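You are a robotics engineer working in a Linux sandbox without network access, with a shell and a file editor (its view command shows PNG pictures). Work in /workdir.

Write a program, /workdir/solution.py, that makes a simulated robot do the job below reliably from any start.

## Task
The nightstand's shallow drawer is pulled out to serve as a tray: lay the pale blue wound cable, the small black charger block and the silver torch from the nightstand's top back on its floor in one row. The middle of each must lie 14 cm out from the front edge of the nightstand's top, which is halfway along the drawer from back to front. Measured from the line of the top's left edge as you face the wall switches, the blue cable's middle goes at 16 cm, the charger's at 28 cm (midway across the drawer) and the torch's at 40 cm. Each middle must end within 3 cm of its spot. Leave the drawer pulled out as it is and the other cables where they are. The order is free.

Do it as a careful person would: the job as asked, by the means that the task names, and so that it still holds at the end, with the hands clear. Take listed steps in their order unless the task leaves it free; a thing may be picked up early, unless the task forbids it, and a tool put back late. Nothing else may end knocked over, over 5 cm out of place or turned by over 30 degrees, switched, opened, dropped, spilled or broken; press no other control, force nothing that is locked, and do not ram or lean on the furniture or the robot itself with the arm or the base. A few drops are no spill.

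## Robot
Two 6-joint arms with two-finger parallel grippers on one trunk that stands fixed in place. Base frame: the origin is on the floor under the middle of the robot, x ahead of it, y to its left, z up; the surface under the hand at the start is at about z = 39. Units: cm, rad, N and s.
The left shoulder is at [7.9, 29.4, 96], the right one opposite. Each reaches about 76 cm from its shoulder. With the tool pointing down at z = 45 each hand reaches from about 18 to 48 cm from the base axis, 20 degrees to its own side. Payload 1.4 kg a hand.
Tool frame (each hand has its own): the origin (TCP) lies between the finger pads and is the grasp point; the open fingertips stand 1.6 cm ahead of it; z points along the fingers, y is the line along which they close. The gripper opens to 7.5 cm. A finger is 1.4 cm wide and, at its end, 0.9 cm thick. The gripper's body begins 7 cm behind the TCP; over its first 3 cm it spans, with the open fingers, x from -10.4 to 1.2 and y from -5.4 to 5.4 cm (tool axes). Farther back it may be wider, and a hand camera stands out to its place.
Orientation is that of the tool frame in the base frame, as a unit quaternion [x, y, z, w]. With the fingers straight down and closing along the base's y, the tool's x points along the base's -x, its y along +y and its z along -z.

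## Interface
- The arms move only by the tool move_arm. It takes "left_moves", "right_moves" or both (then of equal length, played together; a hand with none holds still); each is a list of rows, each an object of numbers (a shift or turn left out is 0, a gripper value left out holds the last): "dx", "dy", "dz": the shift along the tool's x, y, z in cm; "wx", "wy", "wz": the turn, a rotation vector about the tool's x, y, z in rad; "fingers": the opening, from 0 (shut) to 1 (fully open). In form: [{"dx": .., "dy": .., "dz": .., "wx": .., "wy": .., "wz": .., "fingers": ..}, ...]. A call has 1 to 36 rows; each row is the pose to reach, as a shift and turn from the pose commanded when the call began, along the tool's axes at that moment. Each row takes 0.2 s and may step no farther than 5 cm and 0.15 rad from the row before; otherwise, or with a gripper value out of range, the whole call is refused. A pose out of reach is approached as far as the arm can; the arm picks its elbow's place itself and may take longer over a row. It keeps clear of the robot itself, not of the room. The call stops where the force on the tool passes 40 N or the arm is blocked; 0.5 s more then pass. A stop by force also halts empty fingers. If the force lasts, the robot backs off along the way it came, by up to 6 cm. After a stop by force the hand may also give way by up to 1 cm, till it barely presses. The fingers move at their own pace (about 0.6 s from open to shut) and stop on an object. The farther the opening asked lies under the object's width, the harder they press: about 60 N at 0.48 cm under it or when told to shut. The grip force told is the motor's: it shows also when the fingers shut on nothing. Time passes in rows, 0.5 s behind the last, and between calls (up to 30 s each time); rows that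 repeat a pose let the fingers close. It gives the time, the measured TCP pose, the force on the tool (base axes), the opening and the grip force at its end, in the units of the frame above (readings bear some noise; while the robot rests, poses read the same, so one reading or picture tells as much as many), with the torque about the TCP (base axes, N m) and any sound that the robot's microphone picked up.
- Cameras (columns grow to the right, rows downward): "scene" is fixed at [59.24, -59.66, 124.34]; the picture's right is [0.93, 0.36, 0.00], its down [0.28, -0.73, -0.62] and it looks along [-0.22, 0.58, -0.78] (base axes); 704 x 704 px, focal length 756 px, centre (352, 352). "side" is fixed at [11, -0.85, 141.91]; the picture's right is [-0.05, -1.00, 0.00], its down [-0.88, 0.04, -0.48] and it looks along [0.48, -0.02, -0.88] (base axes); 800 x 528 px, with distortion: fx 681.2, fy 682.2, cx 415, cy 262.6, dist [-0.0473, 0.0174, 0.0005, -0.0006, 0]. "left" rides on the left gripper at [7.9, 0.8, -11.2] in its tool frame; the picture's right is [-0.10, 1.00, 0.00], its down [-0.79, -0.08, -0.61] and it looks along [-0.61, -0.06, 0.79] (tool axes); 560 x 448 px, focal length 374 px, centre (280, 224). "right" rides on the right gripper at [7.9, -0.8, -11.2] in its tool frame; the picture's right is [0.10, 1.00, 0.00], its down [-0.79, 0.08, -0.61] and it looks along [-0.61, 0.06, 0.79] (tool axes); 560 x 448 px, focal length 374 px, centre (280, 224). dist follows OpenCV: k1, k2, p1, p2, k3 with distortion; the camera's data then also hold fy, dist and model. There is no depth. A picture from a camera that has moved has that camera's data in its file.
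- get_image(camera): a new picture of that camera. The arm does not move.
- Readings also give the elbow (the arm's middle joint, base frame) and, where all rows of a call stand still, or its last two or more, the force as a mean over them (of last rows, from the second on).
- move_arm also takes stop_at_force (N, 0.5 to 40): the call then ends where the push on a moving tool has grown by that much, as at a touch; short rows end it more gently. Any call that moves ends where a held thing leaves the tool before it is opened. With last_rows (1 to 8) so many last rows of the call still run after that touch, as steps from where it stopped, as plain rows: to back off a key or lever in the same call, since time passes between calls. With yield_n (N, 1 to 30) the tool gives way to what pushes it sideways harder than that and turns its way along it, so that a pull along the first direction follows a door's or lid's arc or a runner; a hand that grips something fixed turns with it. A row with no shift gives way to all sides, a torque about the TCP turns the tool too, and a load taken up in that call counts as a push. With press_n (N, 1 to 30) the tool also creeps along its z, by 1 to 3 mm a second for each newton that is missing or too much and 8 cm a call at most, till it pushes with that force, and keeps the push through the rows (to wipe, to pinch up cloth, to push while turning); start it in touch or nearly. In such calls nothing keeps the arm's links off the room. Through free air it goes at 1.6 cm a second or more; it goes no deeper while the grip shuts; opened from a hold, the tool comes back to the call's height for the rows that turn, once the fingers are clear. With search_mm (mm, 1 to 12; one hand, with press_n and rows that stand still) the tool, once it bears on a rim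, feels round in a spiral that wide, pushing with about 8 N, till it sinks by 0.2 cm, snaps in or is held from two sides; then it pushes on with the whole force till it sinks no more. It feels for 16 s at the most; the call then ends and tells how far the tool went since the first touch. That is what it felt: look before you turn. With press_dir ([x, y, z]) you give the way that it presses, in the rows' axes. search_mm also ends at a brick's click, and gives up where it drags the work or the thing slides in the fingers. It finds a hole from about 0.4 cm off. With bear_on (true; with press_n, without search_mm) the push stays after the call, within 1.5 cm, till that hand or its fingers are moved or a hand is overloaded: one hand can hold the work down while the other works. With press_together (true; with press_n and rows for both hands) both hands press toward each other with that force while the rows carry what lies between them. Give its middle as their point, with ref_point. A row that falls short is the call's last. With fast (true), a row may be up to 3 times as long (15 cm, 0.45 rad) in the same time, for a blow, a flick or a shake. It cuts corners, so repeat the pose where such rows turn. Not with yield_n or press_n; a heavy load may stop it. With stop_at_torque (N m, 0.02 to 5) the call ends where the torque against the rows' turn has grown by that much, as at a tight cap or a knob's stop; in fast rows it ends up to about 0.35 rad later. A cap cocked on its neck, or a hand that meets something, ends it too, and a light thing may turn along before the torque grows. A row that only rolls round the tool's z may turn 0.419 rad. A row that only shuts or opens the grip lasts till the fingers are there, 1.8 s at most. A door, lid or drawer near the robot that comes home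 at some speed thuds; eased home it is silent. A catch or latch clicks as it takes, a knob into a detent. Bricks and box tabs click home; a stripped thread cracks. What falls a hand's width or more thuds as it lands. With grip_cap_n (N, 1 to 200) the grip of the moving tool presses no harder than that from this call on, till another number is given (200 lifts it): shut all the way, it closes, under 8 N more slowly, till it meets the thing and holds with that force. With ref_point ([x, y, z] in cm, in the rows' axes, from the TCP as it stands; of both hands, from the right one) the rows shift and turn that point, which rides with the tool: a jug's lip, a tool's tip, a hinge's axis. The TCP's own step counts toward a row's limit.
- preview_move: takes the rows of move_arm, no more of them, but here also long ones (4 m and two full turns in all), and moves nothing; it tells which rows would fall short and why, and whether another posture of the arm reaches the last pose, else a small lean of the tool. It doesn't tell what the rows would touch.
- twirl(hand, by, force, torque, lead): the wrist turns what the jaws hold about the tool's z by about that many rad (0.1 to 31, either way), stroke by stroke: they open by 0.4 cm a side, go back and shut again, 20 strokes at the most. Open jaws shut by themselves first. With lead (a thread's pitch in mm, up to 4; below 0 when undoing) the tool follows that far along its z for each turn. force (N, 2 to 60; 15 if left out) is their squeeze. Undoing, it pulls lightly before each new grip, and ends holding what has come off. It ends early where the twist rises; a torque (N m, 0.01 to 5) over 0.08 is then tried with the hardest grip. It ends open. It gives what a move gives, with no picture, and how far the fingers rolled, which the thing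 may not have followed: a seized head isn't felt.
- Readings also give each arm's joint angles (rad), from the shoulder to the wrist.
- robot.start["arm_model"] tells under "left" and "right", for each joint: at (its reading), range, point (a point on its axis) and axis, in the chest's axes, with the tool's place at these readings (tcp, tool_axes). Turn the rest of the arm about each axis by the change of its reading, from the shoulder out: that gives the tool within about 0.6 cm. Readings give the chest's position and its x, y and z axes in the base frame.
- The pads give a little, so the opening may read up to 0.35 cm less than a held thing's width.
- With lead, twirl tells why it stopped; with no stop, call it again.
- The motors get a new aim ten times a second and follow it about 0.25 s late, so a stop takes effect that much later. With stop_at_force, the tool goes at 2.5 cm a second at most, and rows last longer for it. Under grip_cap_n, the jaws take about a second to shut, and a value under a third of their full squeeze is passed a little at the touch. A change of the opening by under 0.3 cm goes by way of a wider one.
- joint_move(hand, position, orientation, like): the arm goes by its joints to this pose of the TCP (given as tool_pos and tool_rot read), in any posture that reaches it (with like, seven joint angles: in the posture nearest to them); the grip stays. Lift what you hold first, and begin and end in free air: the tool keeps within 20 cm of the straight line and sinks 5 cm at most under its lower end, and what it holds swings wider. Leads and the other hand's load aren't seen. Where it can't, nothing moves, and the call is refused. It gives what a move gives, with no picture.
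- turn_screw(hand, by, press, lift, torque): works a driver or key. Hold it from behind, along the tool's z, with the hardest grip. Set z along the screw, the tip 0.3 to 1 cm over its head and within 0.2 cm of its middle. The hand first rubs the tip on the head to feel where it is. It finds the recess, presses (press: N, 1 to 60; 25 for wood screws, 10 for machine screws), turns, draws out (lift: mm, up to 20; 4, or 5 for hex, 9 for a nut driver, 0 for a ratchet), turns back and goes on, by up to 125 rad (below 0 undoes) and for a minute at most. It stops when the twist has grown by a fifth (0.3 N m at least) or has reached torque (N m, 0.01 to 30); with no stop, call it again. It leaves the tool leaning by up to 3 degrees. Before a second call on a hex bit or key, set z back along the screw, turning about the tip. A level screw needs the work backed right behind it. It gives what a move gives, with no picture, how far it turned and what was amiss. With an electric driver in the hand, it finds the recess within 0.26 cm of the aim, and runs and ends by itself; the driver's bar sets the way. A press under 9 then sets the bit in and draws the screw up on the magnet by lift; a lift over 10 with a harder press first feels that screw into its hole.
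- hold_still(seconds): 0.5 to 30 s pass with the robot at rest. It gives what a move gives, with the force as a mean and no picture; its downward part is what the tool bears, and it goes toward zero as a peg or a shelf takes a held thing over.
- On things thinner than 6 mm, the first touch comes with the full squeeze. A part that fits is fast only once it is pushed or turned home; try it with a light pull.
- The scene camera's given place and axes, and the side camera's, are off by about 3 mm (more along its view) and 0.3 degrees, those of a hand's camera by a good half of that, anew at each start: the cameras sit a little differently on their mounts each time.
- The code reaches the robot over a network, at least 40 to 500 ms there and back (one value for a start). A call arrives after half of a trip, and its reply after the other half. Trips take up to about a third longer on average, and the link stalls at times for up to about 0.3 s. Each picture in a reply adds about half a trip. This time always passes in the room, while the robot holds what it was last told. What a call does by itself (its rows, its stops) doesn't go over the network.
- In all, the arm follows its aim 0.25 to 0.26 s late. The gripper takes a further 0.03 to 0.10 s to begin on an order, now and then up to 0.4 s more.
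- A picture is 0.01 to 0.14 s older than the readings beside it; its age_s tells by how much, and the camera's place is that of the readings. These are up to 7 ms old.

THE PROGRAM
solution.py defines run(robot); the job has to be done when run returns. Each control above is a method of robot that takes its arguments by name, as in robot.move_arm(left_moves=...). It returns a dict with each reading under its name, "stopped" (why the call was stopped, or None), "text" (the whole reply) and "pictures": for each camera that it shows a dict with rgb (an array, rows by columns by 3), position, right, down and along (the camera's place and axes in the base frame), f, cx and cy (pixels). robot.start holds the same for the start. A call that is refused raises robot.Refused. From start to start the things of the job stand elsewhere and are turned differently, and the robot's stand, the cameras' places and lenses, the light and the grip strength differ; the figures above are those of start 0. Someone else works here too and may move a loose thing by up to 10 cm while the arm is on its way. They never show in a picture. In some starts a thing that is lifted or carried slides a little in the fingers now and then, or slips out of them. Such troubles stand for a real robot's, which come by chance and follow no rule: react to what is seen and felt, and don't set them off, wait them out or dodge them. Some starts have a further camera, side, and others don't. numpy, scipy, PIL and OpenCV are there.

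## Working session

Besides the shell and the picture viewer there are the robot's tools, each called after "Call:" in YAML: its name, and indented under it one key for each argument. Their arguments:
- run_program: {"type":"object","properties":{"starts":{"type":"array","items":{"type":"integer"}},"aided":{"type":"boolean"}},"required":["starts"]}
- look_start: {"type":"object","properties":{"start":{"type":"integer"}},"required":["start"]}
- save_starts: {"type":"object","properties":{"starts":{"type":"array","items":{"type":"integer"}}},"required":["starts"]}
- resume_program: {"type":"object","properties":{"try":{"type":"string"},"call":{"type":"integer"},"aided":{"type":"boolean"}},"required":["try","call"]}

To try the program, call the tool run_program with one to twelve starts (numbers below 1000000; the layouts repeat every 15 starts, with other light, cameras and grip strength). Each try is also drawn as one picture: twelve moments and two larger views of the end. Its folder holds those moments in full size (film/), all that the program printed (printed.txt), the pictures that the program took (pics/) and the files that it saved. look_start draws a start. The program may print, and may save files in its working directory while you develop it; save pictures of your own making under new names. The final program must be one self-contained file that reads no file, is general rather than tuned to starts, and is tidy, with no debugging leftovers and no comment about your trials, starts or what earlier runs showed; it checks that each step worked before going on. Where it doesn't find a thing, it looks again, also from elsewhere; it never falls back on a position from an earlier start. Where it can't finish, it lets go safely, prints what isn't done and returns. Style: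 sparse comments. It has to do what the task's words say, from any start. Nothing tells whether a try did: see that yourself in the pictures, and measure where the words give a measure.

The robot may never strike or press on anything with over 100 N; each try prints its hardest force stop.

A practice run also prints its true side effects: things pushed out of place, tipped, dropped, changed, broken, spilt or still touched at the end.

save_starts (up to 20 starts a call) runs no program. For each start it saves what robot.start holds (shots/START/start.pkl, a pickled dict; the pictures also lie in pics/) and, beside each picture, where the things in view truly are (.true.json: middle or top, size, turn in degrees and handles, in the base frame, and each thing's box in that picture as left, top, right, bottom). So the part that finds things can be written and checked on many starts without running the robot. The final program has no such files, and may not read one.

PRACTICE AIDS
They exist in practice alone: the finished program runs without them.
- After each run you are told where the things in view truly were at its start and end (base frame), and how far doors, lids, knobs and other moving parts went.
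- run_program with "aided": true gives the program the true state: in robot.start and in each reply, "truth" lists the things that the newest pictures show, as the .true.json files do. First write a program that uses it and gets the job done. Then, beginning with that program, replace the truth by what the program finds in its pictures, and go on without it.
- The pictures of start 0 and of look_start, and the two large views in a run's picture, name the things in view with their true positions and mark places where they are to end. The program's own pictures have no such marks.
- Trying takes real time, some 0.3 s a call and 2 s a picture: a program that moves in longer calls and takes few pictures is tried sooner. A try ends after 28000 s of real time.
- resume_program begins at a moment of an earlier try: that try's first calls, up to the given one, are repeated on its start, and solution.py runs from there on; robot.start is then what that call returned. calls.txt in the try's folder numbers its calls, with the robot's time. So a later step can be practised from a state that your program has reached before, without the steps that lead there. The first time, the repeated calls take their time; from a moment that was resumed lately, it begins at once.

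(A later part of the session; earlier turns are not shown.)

View /tmp/a.png

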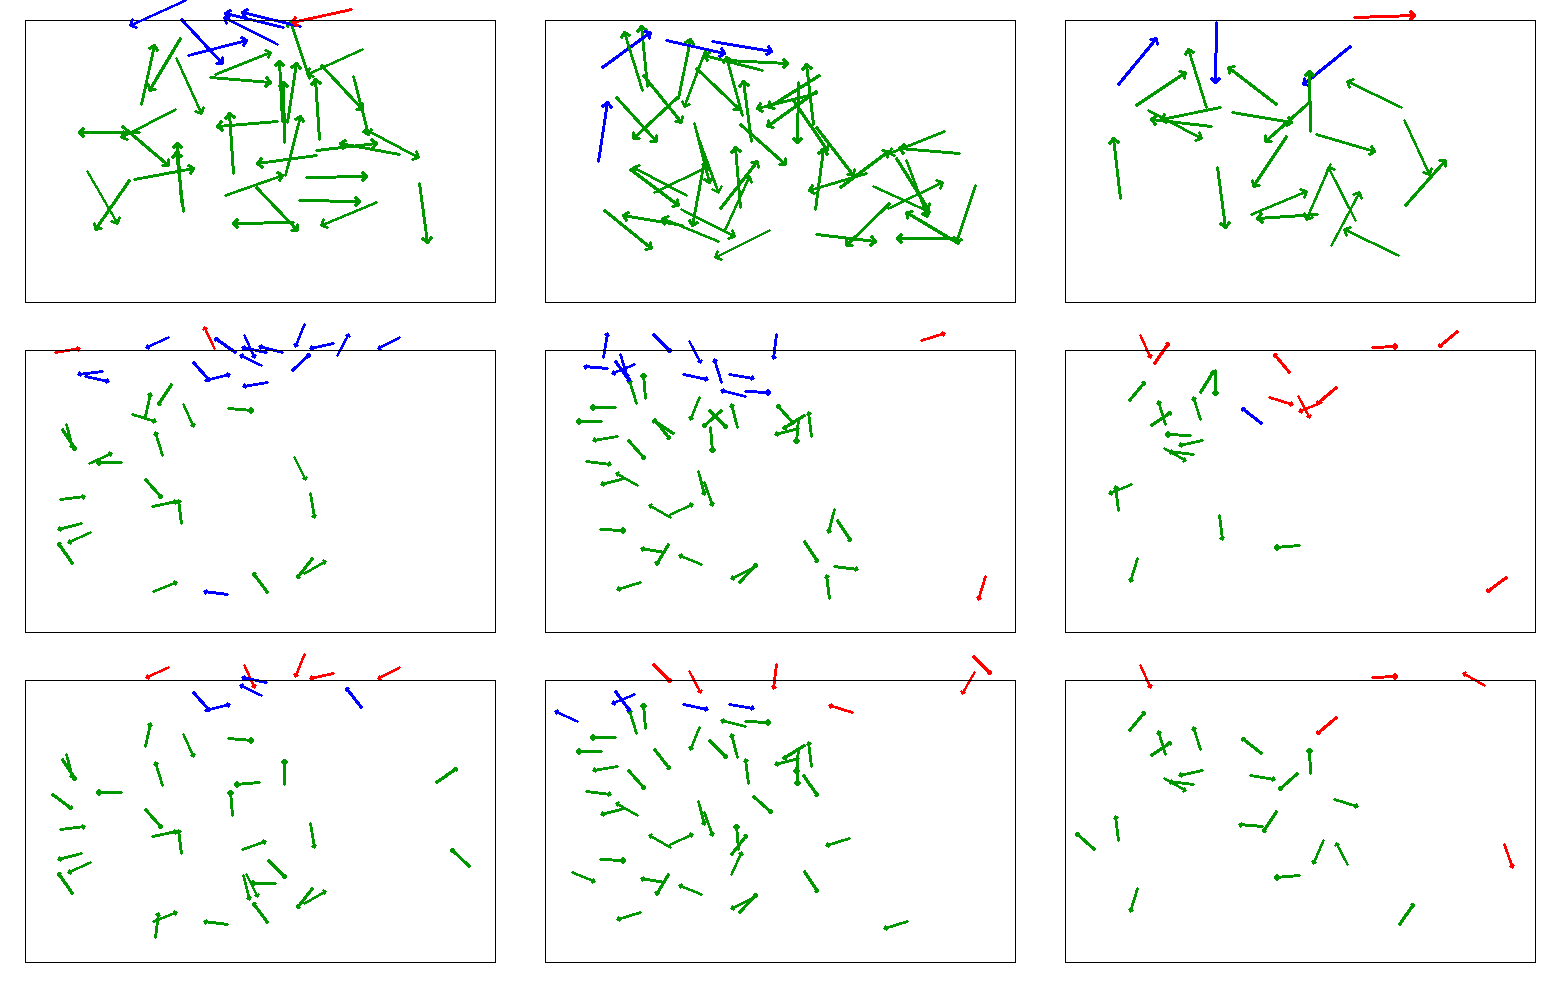

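```bash
cd /workdir/dev; ls; wc -l p*.py; cat mk.sh; cat mkdrop.sh; cat p1_head.py
```

```text
aided_tail.py
build.py
cab.py
col.py
collect_tail.py
data.py
dev_tail.py
exp2_tail.py
exp3_tail.py
exp4_tail.py
exp5_tail.py
exp6_tail.py
exp7_tail.py
exp8_tail.py
exp_tail.py
final_v2.py
hand.py
herr.py
herr2.py
hovdata.py
lib.py
mk.sh
mkdrop.sh
mont.py
old
p1_head.py
p2_see.py
p3_arm.py
p4_job.py
pil.py
replay.py
show.py
show2.py
shp.py
stereo.py
sub.py
t_61210.py
t_al.py
t_body.py
t_body2.py
t_body3.py
t_cmp.py
t_dim.py
t_find.py
t_find2.py
t_flip.py
t_flip2.py
t_flip3.py
t_hov.py
t_margin.py
t_ov.py
t_shadow.py
t_sight.py
t_sight2.py
t_sight3.py
t_stand.py
t_stand2.py
t_stat.py
t_surv.py
t_torch.py
t_z.py
tclear.py
tdrop.py
tfar.py
tplan.py
tr.sh
wf.py
  408 p1_head.py
  279 p2_see.py
  143 p3_arm.py
  144 p4_job.py
   15 pil.py
  989 total
#!/bin/bash
# mk.sh [dev|noside]
cd /workdir/dev
cat p1_head.py p2_see.py p3_arm.py p4_job.py > ../solution.py
if [ -n "$1" ]; then cat dev_tail.py >> ../solution.py; echo "NO_SIDE = $([ $1 = noside ] && echo True || echo False)" >> ../solution.py; fi
python -m py_compile ../solution.py
#!/bin/bash
cd /workdir/dev; ./mk.sh dev; echo "DROPS = $1" >> ../solution.py; cat exp8_tail.py >> ../solution.py; python -m py_compile ../solution.py
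"""Lays the blue cable, the charger and the torch in a row in the nightstand's open drawer."""
import itertools
from dataclasses import dataclass

import cv2
import numpy as np
from scipy import ndimage, optimize
from scipy.spatial.transform import Rotation

# Lengths are in cm, angles in degrees.
# Nightstand frame: origin under the middle of the top's front edge, x to the wall, y to the left.
TOP_Z, FLOOR_Z = 52.0, 39.0
TOP = (0.0, 43.0, -28.0, 28.0)
FLOOR = (-28.2, 0.0, -23.55, 23.55)
WHOLE_FLOOR = (-28.2, 6.0, -23.55, 23.55)  # with the part under the top
PANEL = (-30.0, -28.2, -25.3, 25.3)
LEFT_SIDE = (-28.2, 6.0, 23.55, 25.0)
RIGHT_SIDE = (-28.2, 6.0, -25.0, -23.55)
PANEL_Z, SIDE_Z = 49.6, 48.2
SOLIDS = [(TOP, TOP_Z), (WHOLE_FLOOR, FLOOR_Z), (PANEL, PANEL_Z), (LEFT_SIDE, SIDE_Z), (RIGHT_SIDE, SIDE_Z),
          ((43.0, 99.0, -99.0, 99.0), 199.0),   # wall
          ((-99.0, 43.0, 31.0, 99.0), 59.0),    # left bed
          ((-99.0, 43.0, -99.0, -38.0), 58.0),  # right bed
          ((-2.0, 43.0, 34.0, 99.0), 90.0), ((0.0, 43.0, -99.0, -42.0), 105.0)]  # pillows
CLUTTER_HEIGHT = 2.8

ROW_OUT = 14.0
FROM_LEFT = {"torch": 40.0, "cable": 16.0, "charger": 28.0}
GOOD_ENOUGH, SURELY_WITHIN = 1.7, 2.5  # of the 3 cm allowed, the rest is left for errors of sight
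ROUNDS = 20
THINNEST_GRIP, THICKEST_GRIP = 1.9, 6.5

HANDS = ("left", "right")
ARM_AXIS = {"left": np.array([6.0, 30.0]), "right": np.array([6.0, -30.0])}
SHOULDER_OUT, SHOULDER_Z = 2.0, 96.0
SHOULDER_STOP = 1.99  # rad; the sagging arm meets its stop before the reading does
UPPER_ARM, FOREARM, WRIST_LINK = 26.4, 25.23, 7.4
TRUNK_FRONT = 22.0  # the forearm stays ahead of this
WRIST_IN_TOOL = np.array([-4.4, 0.0, -16.63])
FULL_GAP = 7.5
PAD_AHEAD = 0.4  # the wedge-shaped fingers bear this far ahead of the TCP
FINGERS_DOWN = Rotation.from_quat([0, 1, 0, 0])
MAX_TILT = 52
CARRY_Z, TRAVEL_Z, STATION_Z = 60.0, 63.0, 86.0
AHEAD, ASIDE = -20, 100  # bearings from the arm's axis, outward: over the drawer, and out of the cameras' sight
HOVER, CLOSE = 6.0, 2.6
TOUCH_LAG = 1.1  # the joints' friction alone holds the hand less far above its aim


def wrap(angle):
    return (angle + 180.0) % 360.0 - 180.0


def turned(xy, angle):
    c, s = np.cos(np.radians(angle)), np.sin(np.radians(angle))
    xy = np.asarray(xy, float)
    return np.stack([c * xy[..., 0] - s * xy[..., 1], s * xy[..., 0] + c * xy[..., 1]], -1)


@dataclass
class Frame:
    """A level frame: where the nightstand stands, or where a thing's middle lies on the surface z."""
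    xy: np.ndarray
    yaw: float
    z: float = 0.0

    def to_base(self, points):
        points = np.array(points, float)
        points[..., :2] = turned(points[..., :2], self.yaw) + self.xy
        points[..., 2:] += self.z
        return points

    def from_base(self, points):
        points = np.array(points, float)
        points[..., :2] = turned(points[..., :2] - self.xy, -self.yaw)
        points[..., 2:] -= self.z
        return points


def block(x0, x1, y0, y1, z0, z1):
    return np.array(list(itertools.product((x0, x1), (y0, y1), (z0, z1))), float)


def drum(*sections):
    """A round body along x, from (x, radius) sections that each rest on the surface."""
    a = np.radians(np.arange(0, 360, 30))
    return np.vstack([np.c_[np.full(len(a), x), r * np.cos(a), r + r * np.sin(a)] for x, r in sections])


def lump(x, y, rx, ry, z0, z1):
    a = np.radians(np.arange(0, 360, 36))
    rings = ((0.7, z0), (1.0, (z0 + z1) / 2), (0.7, z1))
    return np.vstack([np.c_[x + k * rx * np.cos(a), y + k * ry * np.sin(a), np.full(len(a), z)] for k, z in rings])


def chamfered(x0, x1, y0, y1, z0, z1, cut):
    return np.vstack([block(x0 + a, x1 - a, y0 + b, y1 - b, z0 + c, z1 - c) for a, b, c in cut * (1 - np.eye(3))])


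# Convex parts of each thing, about its middle, with x along its length.
SHAPES = {
    "torch": [drum((-8.35, 1.6), (2.3, 1.75)), drum((2.3, 1.75), (4.3, 2.15), (8.35, 2.2))],
    "cable": [lump(-1.9, 0.9, 1.7, 1.75, 0.0, 2.1), lump(2.1, 1.0, 1.75, 1.65, 0.0, 2.1),
              lump(0.0, 0.9, 1.2, 1.2, 0.0, 2.2), block(-3.6, -2.4, -2.15, 0.15, 1.2, 1.9),
              np.vstack([block(0.1, 0.6, -1.35, -0.25, 0.1, 0.8), block(2.9, 3.4, -2.35, -1.15, 0.1, 0.7)])],
    "charger": [chamfered(-2.9, 1.3, -1.8, 1.8, 0.0, 2.3, 0.25)],
}
# Ways to hold each thing: the point gripped, the hand's turn from the thing's x, the width there, a cost.
GRIPS = {
    "torch": [((x, 0.0), turn, 3.4 + abs(turn) / 25, cost + (turn / 7) ** 2) for turn in (-15, 0, 15)
              for x, cost in ((-1.5, 1), (-2.5, 0), (-3.5, 1.2), (-4.5, 3), (-6, 4), (-7, 6), (-7.6, 12),
                              (-8.2, 20), (-8.8, 30), (0, 4), (1, 6))]
    + [((x, 0.0), 0, 4.4, 2 * x) for x in (5.5, 7)],
    "cable": [((-0.5 - turn / 38, 0.4), turn, 4.2 + abs(turn) / 24, (turn / 18) ** 2) for turn in range(-45, 46, 9)]
    + [((x, 0.2), 0, 5.0, 12.0) for x in (-1.8, 1.8)],
    "charger": [((-0.8, 0.0), turn, 3.6 + abs(turn) / 22, (turn / 10) ** 2) for turn in range(-30, 31, 10)]
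    + [((-2.2, 0.0), 0, 3.6, 9.0), ((0.0, 0.0), 90, 5.8, 10.0)],
}
LEANS = {"torch": range(-21, 22, 7), "cable": range(-8, 9, 4), "charger": range(-8, 9, 4)}
DIP = {"torch": 0, "cable": 4, "charger": 0}  # a lean that keeps a finger from riding over the cable's low plug
SQUEEZE = {"torch": 200, "cable": 20, "charger": 200}  # N
LONGEST_LEVER = 5.0  # gripped farther from its middle, a thing is drawn along instead of lifted
DRAG_COST, DRAG_LENGTH = 30.0, 6.0
DRAG_PRESS = 1.2  # how far the soft arm aims below the thing's back


# A tool pose is (x, y, z, heading, tilt, lean): fingers down, then leaned about the heading,
# tilted toward it, and closing across it.
def rotation(pose):
    angles = np.asarray(pose, float)[..., 3:] * (1, -1, 1)
    return Rotation.from_euler("ZYX", angles, degrees=True) * FINGERS_DOWN


def raised(pose, height):
    return pose + np.array([0, 0, height, 0, 0, 0])


def reach_margin(hand, poses):
    """How far inside the arm's limits the poses lie, in cm or a like measure of angle."""
    axes = rotation(poses).as_matrix()
    wrist = poses[:, :3] + axes @ WRIST_IN_TOOL
    out = wrist[:, :2] - ARM_AXIS[hand]
    radius = np.linalg.norm(out, axis=1)
    out = np.c_[out / radius[:, None], np.zeros(len(poses))]
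    across = np.cross([0, 0, 1], out)
    pitch = np.arctan2(axes[:, 2, 2], (axes[:, :, 2] * out).sum(1))
    link = out * np.cos(pitch)[:, None] + np.outer(np.sin(pitch), [0, 0, 1])
    roll = np.arccos(np.clip((np.cross(across, link) * axes[:, :, 0]).sum(1), -1, 1))
    r = radius - SHOULDER_OUT - WRIST_LINK * np.cos(pitch)
    z = wrist[:, 2] - SHOULDER_Z - WRIST_LINK * np.sin(pitch)
    span, slope = np.hypot(r, z), np.arctan2(z, r)
    upper = slope + np.arccos(np.clip((UPPER_ARM**2 + span**2 - FOREARM**2) / (2 * UPPER_ARM * span), -1, 1))
    fore = slope - np.arccos(np.clip((FOREARM**2 + span**2 - UPPER_ARM**2) / (2 * FOREARM * span), -1, 1))
    bend = fore - pitch
    inward = np.degrees(np.arctan2(out[:, 1], out[:, 0])) * -np.sign(ARM_AXIS[hand][1])
    lowest = np.interp(inward, (49, 55, 63), (-0.46, -0.28, -0.16))  # the upper arm has to clear the trunk
    off_trunk = wrist[:, 0] - WRIST_LINK * link[:, 0] - TRUNK_FRONT
    return np.min([51.3 - span, 15 * (upper - lowest), off_trunk, 10 * (2.05 - roll),
                   10 * (1.77 - bend), 10 * (bend + 1.29)], axis=0)


def reachable(hand, pose):
    """The pose, tilted or drawn in as little as brings it within reach."""
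    inward = ARM_AXIS[hand] - pose[:2]
    inward /= np.linalg.norm(inward)
    changes = sorted(itertools.product(np.arange(0, 5, 0.25), range(-8, 9, 2)), key=lambda c: 8 * c[0] + abs(c[1]))
    poses = pose + np.array([(*inward * draw, 0, 0, tilt, 0) for draw, tilt in changes])
    return poses[np.argmax((reach_margin(hand, poses) > 0) & (poses[:, 4] <= MAX_TILT))]


def twist(hand, poses):
    out = poses[..., :2] - ARM_AXIS[hand]
    return wrap(poses[..., 3] - np.degrees(np.arctan2(out[..., 1], out[..., 0])))


def between(hand, start, goal, shares):
    """Poses at these shares of the way, which swings round the arm's axis."""
    ends = []
    for pose in (start, goal):
        x, y = pose[:2] - ARM_AXIS[hand]
        ends.append(np.r_[np.hypot(x, y), np.degrees(np.arctan2(y, x)), pose[2], twist(hand, pose), pose[4:]])
    poses = ends[0] + np.outer(shares, ends[1] - ends[0])
    poses[:, 3] += poses[:, 1]
    poses[:, :2] = ARM_AXIS[hand] + turned(poses[:, :1] * (1, 0), poses[:, 1])
    return poses


def tip_depth(poses, gap):
    """How far the lowest corner of the fingertips lies under the TCP."""
    up = np.abs(rotation(poses).as_matrix()[..., 2, :])
    return 0.7 * up[..., 0] + (gap / 2 + 0.9) * up[..., 1] + 1.6 * up[..., 2]


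def strain(hand, poses, margin):
    return 3 * np.maximum(1.6 - margin, 0) + (twist(hand, poses) / 90) ** 2


def hand_balls(gap):
    """Balls (x, y, z, radius) in the tool frame that cover the fingers, the body and the camera."""
    finger = [(0.3, 0.45, 0.8, 0.5), (-0.6, 0.45, 0.6, 0.5), (0.2, 0.5, -1.0, 0.6), (-2.3, 0.5, -1.0, 0.6),
              (0.2, 0.7, -3.5, 0.8), (-4.6, 0.7, -3.2, 0.8), (-7.2, 0.8, -4.8, 0.8), (-9.7, 0.8, -5.6, 0.8)]
    balls = [(x, side * (gap / 2 + y), z, r) for x, y, z, r in finger for side in (1, -1)]
    balls += [(x, y, z, 1.0) for x in (0.3, -4.6, -9.5) for y in (-4.5, 0, 4.5) for z in (-7.8, -10)]
    balls += [(8.3, -0.8, -12, 1.7), (8.3, 0.8, -12, 1.7), (4.5, 0, -12.2, 1.2), (-4.4, 0, -16.6, 4.0)]
    return np.array(balls)


CELL = 0.25
MAP_X, MAP_Y = np.arange(-32, 45, CELL), np.arange(-30, 30, CELL)
MAP = np.stack(np.meshgrid(MAP_X, MAP_Y, indexing="ij"), -1)
ON_TOP = MAP[..., 0] > 0


def within(xy, rectangle, margin=0.0):
    x0, x1, y0, y1 = rectangle
    x, y = xy[..., 0], xy[..., 1]
    return (x > x0 + margin) & (x < x1 - margin) & (y > y0 + margin) & (y < y1 - margin)


def cells(xy):
    return (np.clip(np.rint((xy[..., 0] - MAP_X[0]) / CELL).astype(int), 0, len(MAP_X) - 1),
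            np.clip(np.rint((xy[..., 1] - MAP_Y[0]) / CELL).astype(int), 0, len(MAP_Y) - 1))


def spot(stand, name):
    return stand.to_base([-ROW_OUT, TOP[3] - FROM_LEFT[name]])


class Room:
    """Distances to the furniture and to the loose things that lie on it."""

    def __init__(self, stand, clutter):
        self.stand = stand
        self.to_clutter = ndimage.distance_transform_edt(~clutter) * CELL

    def crowding(self, poses, gap, underside=0.0):
        """How much of the clearance that the hand's pose errors call for is missing; endless if the wood is too near.

        The top counts as solid down to the underside given, so by default the way straight up is free as well.
        """
        balls = hand_balls(gap)
        centres = np.einsum("nij,kj->nki", rotation(poses).as_matrix(), balls[:, :3]) + poses[:, None, :3]
        centres[..., 2] += balls[:, 2] > 0  # the fingertips are meant to come down to the surface
        p = self.stand.from_base(centres)
        x, y, z = p[..., 0], p[..., 1], p[..., 2]
        above = z - np.where(x > 0, TOP_Z, FLOOR_Z) - CLUTTER_HEIGHT
        to_things = np.where((x > 0) & (z < underside), np.inf, np.hypot(self.to_clutter[cells(p)], above.clip(0)))
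        to_solids = np.inf
        for (x0, x1, y0, y1), height in SOLIDS:
            bottom = underside if height == TOP_Z else 0.0
            gaps = np.maximum([x0 - x, y0 - y, bottom - z], [x - x1, y - y1, z - height])
            to_solids = np.minimum(to_solids, np.linalg.norm(gaps.clip(0), axis=0))
        wanted = 0.6 + 0.11 * np.hypot(balls[:, 0], balls[:, 2])
        missing = wanted + balls[:, 3] - np.minimum(to_things, to_solids)
        return np.where(to_solids - balls[:, 3] < wanted / 2, np.inf, missing.clip(0)).max(1)

    def squeeze(self, name, middles, yaws, level):
        """How far the thing, laid in these ways, comes within a finger's width of others and of its ground's rim."""
        hull = cv2.convexHull(np.vstack(SHAPES[name])[:, :2].astype(np.float32))[:, 0]
        outline = np.vstack([hull + share * (np.roll(hull, 1, axis=0) - hull) for share in (0, 0.25, 0.5, 0.75)])
        p = self.stand.from_base(middles[:, None] + turned(outline[None], yaws[:, None]))
        (x0, x1, y0, y1), x, y = TOP if level == TOP_Z else FLOOR, p[..., 0], p[..., 1]
        free = np.min([self.to_clutter[cells(p)], x - x0, x1 - x, y - y0, y1 - y], axis=0)
        return np.maximum(2.0 - free.min(1), 0)


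@dataclass
class Grasp:
    hand: str
    pose: np.ndarray
    gap: float
    held: Frame  # how the thing lies once the fingers have squared it
    cost: float

    @property
    def lifts(self):
        return np.linalg.norm(self.pose[:2] - self.held.xy) < LONGEST_LEVER


def likeness(poses, failed):
    """A cost for poses like those that failed."""
    return sum(6 * np.exp(-((wrap(poses - pose) / (2, 2, 2, 20, 8, 10)) ** 2).sum(1)) for pose in failed)


def grasps(room, name, place, failed):
    """Reachable ways to take the thing, best first."""
    found = []
    waist = np.vstack(SHAPES[name])[:, 2].mean()
    slants = np.array(list(itertools.product(range(-16, MAX_TILT + 1, 4), LEANS[name])), float)
    for (point, turn, width, cost), flip, hand in itertools.product(GRIPS[name], (0, 180), HANDS):
        heading, squared = wrap(place.yaw + turn + flip), place.yaw + (turn if turn < 90 else 0)
        held = Frame(place.to_base(point) - turned(point, squared), squared, place.z)
        for gap in sorted({min(width + spare, FULL_GAP) for spare in (1.6, 2.4, 3.2)}):
            poses = np.c_[np.tile([*place.to_base(point), 0, heading], (len(slants), 1)), slants]
            heights = 0.25 + tip_depth(poses, gap)
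            poses[:, 2] = place.z + heights
            ahead = PAD_AHEAD + (heights - waist) * np.tan(np.radians(poses[:, 4]))
            poses[:, :2] -= np.outer(ahead, turned((1, 0), heading))
            margin = np.minimum(reach_margin(hand, poses), reach_margin(hand, raised(poses, HOVER)))
            poses, margin = poses[margin > 0], margin[margin > 0]
            if not len(poses):
                continue
            crowding = room.crowding(poses, gap)
            lean = (poses[:, 5] - (-DIP[name] if flip else DIP[name])) / max(LEANS[name])
            costs = (cost + (poses[:, 4] / 20) ** 2 + 10 * lean**2 + strain(hand, poses, margin)
                     + 8 * crowding + 1.5 * (width + 3.2 - gap) ** 2 + likeness(poses, failed))
            found += [Grasp(hand, poses[i], gap, held, costs[i]) for i in np.argsort(costs)[:2] if crowding[i] < 1.3]
    return sorted(found, key=lambda grasp: grasp.cost)


def best_release(room, name, grasp, level, middles, turns, costs):
    """Of these ways to lay the held thing on that level, the one that costs least with its risks."""
    held = grasp.held
    poses = np.tile(raised(grasp.pose, level - held.z), (len(middles), 1))
    poses[:, :2] = middles + turned(grasp.pose[:2] - held.xy, turns)
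    poses[:, 3] = wrap(poses[:, 3] + turns)
    margin = np.minimum(*(reach_margin(grasp.hand, raised(poses, h)) for h in (0, CARRY_Z - level - 1)))
    keep = margin > 0.3
    if not keep.any():
        return np.inf, None
    poses, middles, turns, margin = poses[keep], middles[keep], turns[keep], margin[keep]
    squeeze = room.squeeze(name, middles, held.yaw + turns, level)
    crowding = room.crowding(poses, grasp.gap)
    costs = costs[keep] + 12 * crowding + 4 * squeeze + strain(grasp.hand, poses, margin) + np.abs(turns) / 90
    costs[(crowding > 1.3) | (squeeze > 1.7)] = np.inf
    for i in np.argsort(costs)[:min(np.isfinite(costs).sum(), 60)]:
        way = between(grasp.hand, grasp.pose, poses[i], np.linspace(0.1, 0.9, 9))
        way[:, 2] = CARRY_Z
        if reach_margin(grasp.hand, way).min() > 0:
            return costs[i], poses[i]
    return np.inf, None


def into_drawer(room, name, grasp):
    """Lays the thing on its spot or else, to be taken up anew, as near as the hand has room."""
    steps = (0, 0.7, -0.7, 2, -2, 4, -4, 6, -6)
    options = np.array(list(itertools.product(steps, (*steps, 8, -8), range(-180, 180, 10))), float)
    off, turns = np.linalg.norm(options[:, :2], axis=1), options[:, 2]
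    askew = np.sin(np.radians(grasp.held.yaw + turns - room.stand.yaw)) ** 2 * (name == "torch")
    detour = (5 if grasp.held.z == TOP_Z else 12) + 0.3 * off + 0.8 * np.maximum(options[:, 0], 0) + askew
    costs = np.where(off < 1.2, 2 * off + 14 * askew, detour)
    return best_release(room, name, grasp, FLOOR_Z, spot(room.stand, name) + options[:, :2], turns, costs)


def way_out(stand, name, place):
    """The bearing along which to slide the thing: on the top to the front edge, in the drawer to its spot."""
    x, y = spot(stand, name) - place.xy
    return stand.yaw + 180 if place.z == TOP_Z else np.degrees(np.arctan2(y, x))


def drawn_along(room, name, grasp):
    """Draws the held thing over its ground to where it is easier to take."""
    options = np.array(list(itertools.product((4, 6, 8), range(-30, 31, 10))), float)
    middles = grasp.held.xy + turned(options[:, :1] * (1, 0), way_out(room.stand, name, grasp.held) + options[:, 1])
    costs = 20 - options[:, 0] + (options[:, 1] / 20) ** 2
    return best_release(room, name, grasp, grasp.held.z, middles, np.zeros(len(options)), costs)


@dataclass
class Move:
    name: str
    grasp: Grasp
    release: np.ndarray
    cost: float

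    @property
    def final_yaw(self):
        return self.grasp.held.yaw + self.release[3] - self.grasp.pose[3]


def drags(room, name, place, failed):
    """Ways to slide the thing out of a tight place with the shut fingertips on its back."""
    slants = np.array(list(itertools.product(range(-180, 180, 15), range(-16, 49, 8), range(-48, 49, 8))), float)
    for part, swerve, hand in itertools.product(SHAPES[name][:3], (-35, 0, 35), HANDS):
        way = turned((1.0, 0.0), way_out(room.stand, name, place) + swerve)
        tip = place.to_base([*part[:, :2].mean(0), part[:, 2].max()]) - np.r_[0.7 * way, 0]
        poses = np.c_[np.tile(tip, (len(slants), 1)), slants]
        poses[:, :3] -= rotation(poses).apply([0, 0, 1.3]) - (0, 0, 0.4)
        slide = np.r_[DRAG_LENGTH * way, 0, 0, 0, 0]
        margin = np.min([reach_margin(hand, raised(poses + share * slide, height))
                         for share, height in ((0, -DRAG_PRESS), (1, -DRAG_PRESS), (1, HOVER))], axis=0)
        poses, margin = poses[margin > 0], margin[margin > 0]
        if not len(poses):
            continue
        crowding = np.max([room.crowding(raised(poses + slide, -DRAG_PRESS), 0), room.crowding(poses, 0, SIDE_Z),
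                           room.crowding(raised(poses, CLOSE), 0, SIDE_Z)], axis=0)
        squeeze = room.squeeze(name, (place.xy + slide[:2])[None], np.array([place.yaw]), place.z)
        costs = (DRAG_COST + ((poses[:, 4:] / 25) ** 2).sum(1) + (swerve / 35) ** 2 + np.linalg.norm(tip[:2] - place.xy)
                 + strain(hand, poses, margin) + 8 * crowding + 2 * squeeze + likeness(poses, failed))
        i = np.argmin(np.where(crowding < 1.3, costs, np.inf))
        if crowding[i] < 1.3:
            yield Move(name, Grasp(hand, poses[i], 0.0, place, costs[i]), poses[i] + slide, costs[i])


def plan(room, name, place, failed):
    """The best move of the thing toward its spot, or None."""
    best, least = None, np.inf
    for grasp in grasps(room, name, place, failed)[:30]:
        if grasp.cost < least:
            cost, release = (into_drawer if grasp.lifts else drawn_along)(room, name, grasp)
            if grasp.cost + cost < least:
                least = grasp.cost + cost
                best = Move(name, grasp, release, least)
    if least > DRAG_COST and place.z == FLOOR_Z:
        best = min(filter(None, [best, *drags(room, name, place, failed)]), key=lambda move: move.cost, default=None)
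    return best
```

```bash
cd /workdir/dev; cat p3_arm.py; cat p4_job.py
```

```text
class Arm:
    """One arm. Its aim is the pose last commanded, its pose the one read."""

    def __init__(self, robot, hand):
        self.robot, self.hand = robot, hand
        self.note(robot.start)
        self.aim = self.pose.copy()
        self.parked = False

    def note(self, reply):
        turn = Rotation.from_quat(reply[f"{self.hand}_tool_rot"]) * FINGERS_DOWN.inv()
        self.pose = np.r_[reply[f"{self.hand}_tool_pos"], turn.as_euler("ZYX", degrees=True) * (1, -1, 1)]
        self.gap = reply[f"{self.hand}_finger_gap"]
        self.joints = reply[f"{self.hand}_joint angles"]

    def command(self, control, goal, **arguments):
        """Gives the robot a call that takes this arm to the goal; false if it did not get there."""
        try:
            reply = control(**arguments)
        except self.robot.Refused as refusal:
            print(f"A move of the {self.hand} arm was refused: {refusal}")
            return False
        self.note(reply)
        short = "out of reach" in reply["text"] and (np.abs(wrap(self.pose - goal)) > (1, 1, 1.5, 3, 3, 3)).any()
        if reply["stopped"] or short:
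            print(f"The {self.hand} arm was stopped: {reply['stopped'] or 'out of reach'}")
            self.aim = self.pose.copy()
            self.note(self.robot.hold_still(seconds=1.0))  # the fingers may still be closing
            return False
        self.aim = goal.copy()
        return True

    def path(self, goal, step):
        """Poses from the aim to the goal, eased at both ends."""
        for count in itertools.count(2):
            t = np.linspace(0, 1, count + 1)
            poses = between(self.hand, self.aim, goal, t - 0.6 * np.sin(2 * np.pi * t) / (2 * np.pi))
            turns = (rotation(poses[:-1]).inv() * rotation(poses[1:])).magnitude()
            if np.linalg.norm(np.diff(poses[:, :3], axis=0), axis=1).max() <= step and turns.max() <= 0.11:
                return poses[1:]

    def follow(self, poses, gaps, **options):
        """Sends the poses as rows; false if the robot stopped on the way."""
        self.parked = False
        for first in range(0, len(poses), 22):
            part = poses[first:first + 22]
            back = rotation(self.aim).inv()
            steps = np.c_[back.apply(part[:, :3] - self.aim[:3]), (back * rotation(part)).as_rotvec()]
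            rows = [dict(zip(("dx", "dy", "dz", "wx", "wy", "wz"), step.tolist())) for step in steps]
            for row, gap in zip(rows, gaps[first:]):
                row["fingers"] = float(np.clip(gap / FULL_GAP, 0, 1))
            if not self.command(self.robot.move_arm, part[-1], **{f"{self.hand}_moves": rows}, **options):
                return False
        return True

    def move(self, goal, step=4.5, gap=None):
        poses = self.path(goal, step)
        return self.follow(poses, [] if gap is None else [gap] * len(poses))

    def touch_down(self, goal):
        """Comes down on the goal in small steps till the hand stops sinking, and eases off.

        Gives the height of the touch over the goal, or None if the arm was stopped.
        """
        height, sinking = self.pose[2] - goal[2], False
        while height > -1.3 and self.joints[1] < SHOULDER_STOP:
            step = 0.7 if height > 2.2 else 0.33
            target = raised(self.aim, -step)
            if height > 2.0:
                target[:2] += np.clip(0.7 * (goal[:2] - self.pose[:2]), -0.7, 0.7)
            if not self.move(target, 0.5):
                return None
            sunk = height - (self.pose[2] - goal[2])
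            height -= max(sunk, 0)
            if sunk < 0.4 * step and (sinking and height < 1.3 or self.pose[2] - self.aim[2] > TOUCH_LAG):
                break
            sinking = sinking or sunk > 0.6 * step
        self.rise(goal[2] + height + 0.1)
        return height

    def set_gap(self, gap, lift, **options):
        shares = np.minimum(np.arange(1, 9) / 6, 1)
        poses = np.array([raised(self.aim, lift * share) for share in shares])
        return self.follow(poses, self.gap + (gap - self.gap) * shares, **options)

    def shut(self, force):
        """Keeps the fingertips near the ground as they close; true if they have taken a proper hold."""
        lift = tip_depth(self.aim, THINNEST_GRIP) - tip_depth(self.aim, self.gap) - 0.3
        self.set_gap(0, lift, grip_cap_n=force)
        return THINNEST_GRIP < self.gap < THICKEST_GRIP

    def let_go(self, gap):
        """Takes the fingertips off the ground as they open."""
        self.set_gap(gap, 0.8)

    @property
    def holding(self):
        return self.gap > 0.5

    def rise(self, z, step=3.0):
        return self.aim[2] >= z or self.move(raised(self.aim, z - self.aim[2]), step)

    def lift(self, z):
        """Lifts the load till it reads that height, a little at first; false if it gives way in the fingers."""
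        gap = self.gap
        for height in (min(self.aim[2] + 3.5, z + 1), z + 1):
            if not self.rise(height, 1.5) or abs(self.gap - gap) > 0.3:
                return False
        return self.pose[2] > z - 0.3 or self.rise(self.aim[2] + z - self.pose[2], 1.5)

    def set_down(self, goal):
        """Takes the load over the goal at its present height and lowers it till it rests."""
        height = self.aim[2] - goal[2]
        return (self.move(raised(goal, height), 1.0 if height < CLOSE else 2.5)
                and self.move(raised(goal, min(height, CLOSE + 1)), 2.0) and self.touch_down(goal) is not None)

    def station(self, bearing):
        bearing *= 1 if self.hand == "left" else -1
        return np.r_[ARM_AXIS[self.hand] + turned([32.0, 0.0], bearing), STATION_Z, bearing, 0.0, 0.0]

    def swing(self, bearing):
        """Goes by the joints, which also makes the aim known again after a stop."""
        goal = self.station(bearing)
        arrived = self.command(self.robot.joint_move, goal, hand=self.hand, position=goal[:3].tolist(),
                               orientation=rotation(goal).as_quat().tolist(), like=list(self.joints))
        self.parked = arrived and bearing == ASIDE
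        return arrived

    def park(self):
        """Swings the open hand out of the fixed cameras' sight."""
        if not self.parked:
            self.rise(self.aim[2] + 3 if self.aim[2] < TRAVEL_Z else 0, 1.5)
            self.rise(TRAVEL_Z)
            self.move(self.station(AHEAD), gap=FULL_GAP)
            self.swing(ASIDE)

    def go_over(self, pose):
        if not (self.swing(AHEAD) if self.parked else self.rise(TRAVEL_Z)):
            return False
        high = raised(pose, max(TRAVEL_Z - pose[2], 1.0))
        return self.move(high, gap=FULL_GAP) and self.move(pose, 3.0)


class Job:
    def __init__(self, robot):
        self.robot = robot
        self.arms = {hand: Arm(robot, hand) for hand in HANDS}
        self.cameras = [camera for camera in ("scene", "side") if camera in robot.start["pictures"]]
        self.stand = None
        self.views = []
        self.places = {}
        self.doubted = {}
        self.yaws = {}
        self.failed = {name: [] for name in FROM_LEFT}
        self.moves = dict.fromkeys(FROM_LEFT, 0)

    def view(self, camera):
        return View(self.robot.get_image(camera=camera)["pictures"][camera], self.arms.get(camera))

    def overviews(self, arm):
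        """The drawer and the top, seen from above by the hand's camera."""
        arm.swing(AHEAD)
        y = 14.0 if arm.hand == "left" else -14.0
        views = [self.view(arm.hand) for tilt in (-10, 18) if arm.move(np.array([35.0, y, 87.0, 0, tilt, 0]))]
        arm.park()
        return views

    def survey(self, thorough):
        """Finds the nightstand and the things with the fixed cameras and, if thorough, with the hands' too."""
        for arm in self.arms.values():
            arm.park()
        fixed = [self.view(camera) for camera in self.cameras]
        moving = [view for arm in self.arms.values() for view in self.overviews(arm)] if thorough else []
        self.stand = self.stand or find_stand(fixed, moving)
        self.places = {}
        if self.stand:
            self.views = [view.align(self.stand) for view in fixed]
            marks = landmarks(self.views, self.stand)
            self.views += [view.align(self.stand, marks) for view in moving]
            self.places = {name: find_thing(self.views, self.stand, name, least - 0.1 * thorough, self.yaws.get(name))
                           for name, least in LEAST_MATCH.items()}

    def miss(self, name):
        """How far the thing lies from its spot, if it is seen on the drawer's floor."""
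        place = self.places.get(name)
        return np.linalg.norm(place.xy - spot(self.stand, name)) if place and place.z == FLOOR_Z else np.inf

    def todo(self):
        return [name for name, moves in self.moves.items()
                if self.miss(name) > min(GOOD_ENOUGH + 0.2 * moves, SURELY_WITHIN)]

    def approach(self, name, place, grasp, leeway, least_match):
        """Brings the open hand round the thing by its camera; gives the pose that it came down on, or None."""
        arm, seen = self.arms[grasp.hand], place
        point = place.from_base(grasp.pose[:2])
        trust = (0.5, 1.0) if name == "torch" else (1.0, 1.0)  # seen end on, the torch's length tells little
        if not arm.go_over(raised(grasp.pose, HOVER)):
            return None
        for height in (CLOSE + 1, CLOSE):
            seen = sight(self.view(arm.hand), name, Frame(seen.xy, seen.yaw, place.z), least_match)
            offset = seen and trust * (place.from_base(seen.to_base(point)) - point)
            if seen is None or np.linalg.norm(offset) > leeway or abs(wrap(seen.yaw - place.yaw)) > 25:
                print(f"The {name} does not lie as the survey showed.")
                return None
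            pose = reachable(arm.hand, grasp.pose + np.r_[turned(offset, place.yaw), 0, 0, 0, 0])
            if not (arm.move(raised(pose, arm.aim[2] - pose[2]), 1.0, grasp.gap)
                    and arm.move(raised(pose, height), 1.0)):
                return None
        touch = arm.touch_down(pose)
        if touch is None or touch > 1.8:
            print(f"The hand met something above the {name}.")
            self.failed[name].append(grasp.pose)
            return None
        return pose

    def transfer(self, move):
        """Carries out the move; false if the thing was not taken up."""
        name, grasp, release = move.name, move.grasp, move.release
        arm, place = self.arms[grasp.hand], self.places[name]
        # A large offset or a poor match may mean that the thing was moved, so it calls for a second survey.
        confirmed = name in self.doubted and np.linalg.norm(self.doubted[name] - place.xy) < 1.0
        self.doubted[name] = place.xy
        leeway, least_match = (5.0, 0.4) if confirmed else (2.8, 0.57)
        pose = self.approach(name, place, grasp, leeway, least_match)
        if pose is None:
            self.failed[name] += [grasp.pose] * int(confirmed)
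            return False
        # The arm's own error, as seen at the grasp, turns with it round its axis.
        swing = twist(arm.hand, pose) - pose[3] - twist(arm.hand, release) + release[3]
        shift = turned(pose[:2] - grasp.pose[:2], swing)
        release = reachable(arm.hand, release + np.r_[shift, 0, 0, pose[4] - grasp.pose[4], 0])
        near = place.z == FLOOR_Z and abs(wrap(release[3] - pose[3])) < 35 and np.linalg.norm((release - pose)[:2]) < 9
        z = arm.pose[2] if release[2] > TOP_Z else pose[2] + 5 if near else CARRY_Z
        del self.doubted[name]
        self.yaws.pop(name, None)
        taken = arm.shut(SQUEEZE[name]) and arm.lift(z)
        if not taken:
            print(f"The fingers got no firm hold of the {name}.")
            self.failed[name].append(grasp.pose)
            if arm.holding and arm.pose[2] > pose[2] + 1.5:
                arm.set_down(pose)
        elif arm.set_down(release):
            self.moves[name] += 1
            self.yaws[name] = move.final_yaw
        elif arm.holding:
            print(f"The way is blocked: the {name} goes back.")
            if not (arm.lift(z) and arm.set_down(pose)) and arm.holding:
                arm.touch_down(raised(arm.aim, FLOOR_Z - arm.aim[2]))
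        arm.let_go(grasp.gap)
        return taken

    def next_move(self, names):
        """The torch goes first, as it needs room in the drawer; then whichever is easier to take."""
        moves = [plan(Room(self.stand, clutter(self.views, self.stand, name, place)), name, place, self.failed[name])
                 for name, place in self.places.items() if place and name in names]
        first = "torch" if len(self.failed["torch"]) < 3 else None
        return min(filter(None, moves), key=lambda move: (move.name != first, move.cost), default=None)

    def work(self):
        failures = 0
        for _ in range(ROUNDS):
            thorough = failures > 1 or len(self.cameras) < 2
            self.survey(thorough)
            todo = self.todo()
            if not todo:
                return
            move = self.next_move(["torch"] if "torch" in todo and not thorough else todo)
            if move:
                failures = 0 if self.transfer(move) else failures + 1
            else:
                failures += 2
            if failures > 7:
                break
        self.survey(True)


def run(robot):
    job = Job(robot)
    job.work()
    for name in FROM_LEFT:
        if not job.places.get(name):
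            print(f"Not done: the {name} was not found.")
        elif job.miss(name) == np.inf:
            print(f"Not done: the {name} still lies on the top.")
        else:
            verdict = "Done" if job.miss(name) <= SURELY_WITHIN else "Not done"
            print(f"{verdict}: the {name} lies {job.miss(name):.1f} cm from its spot.")
```

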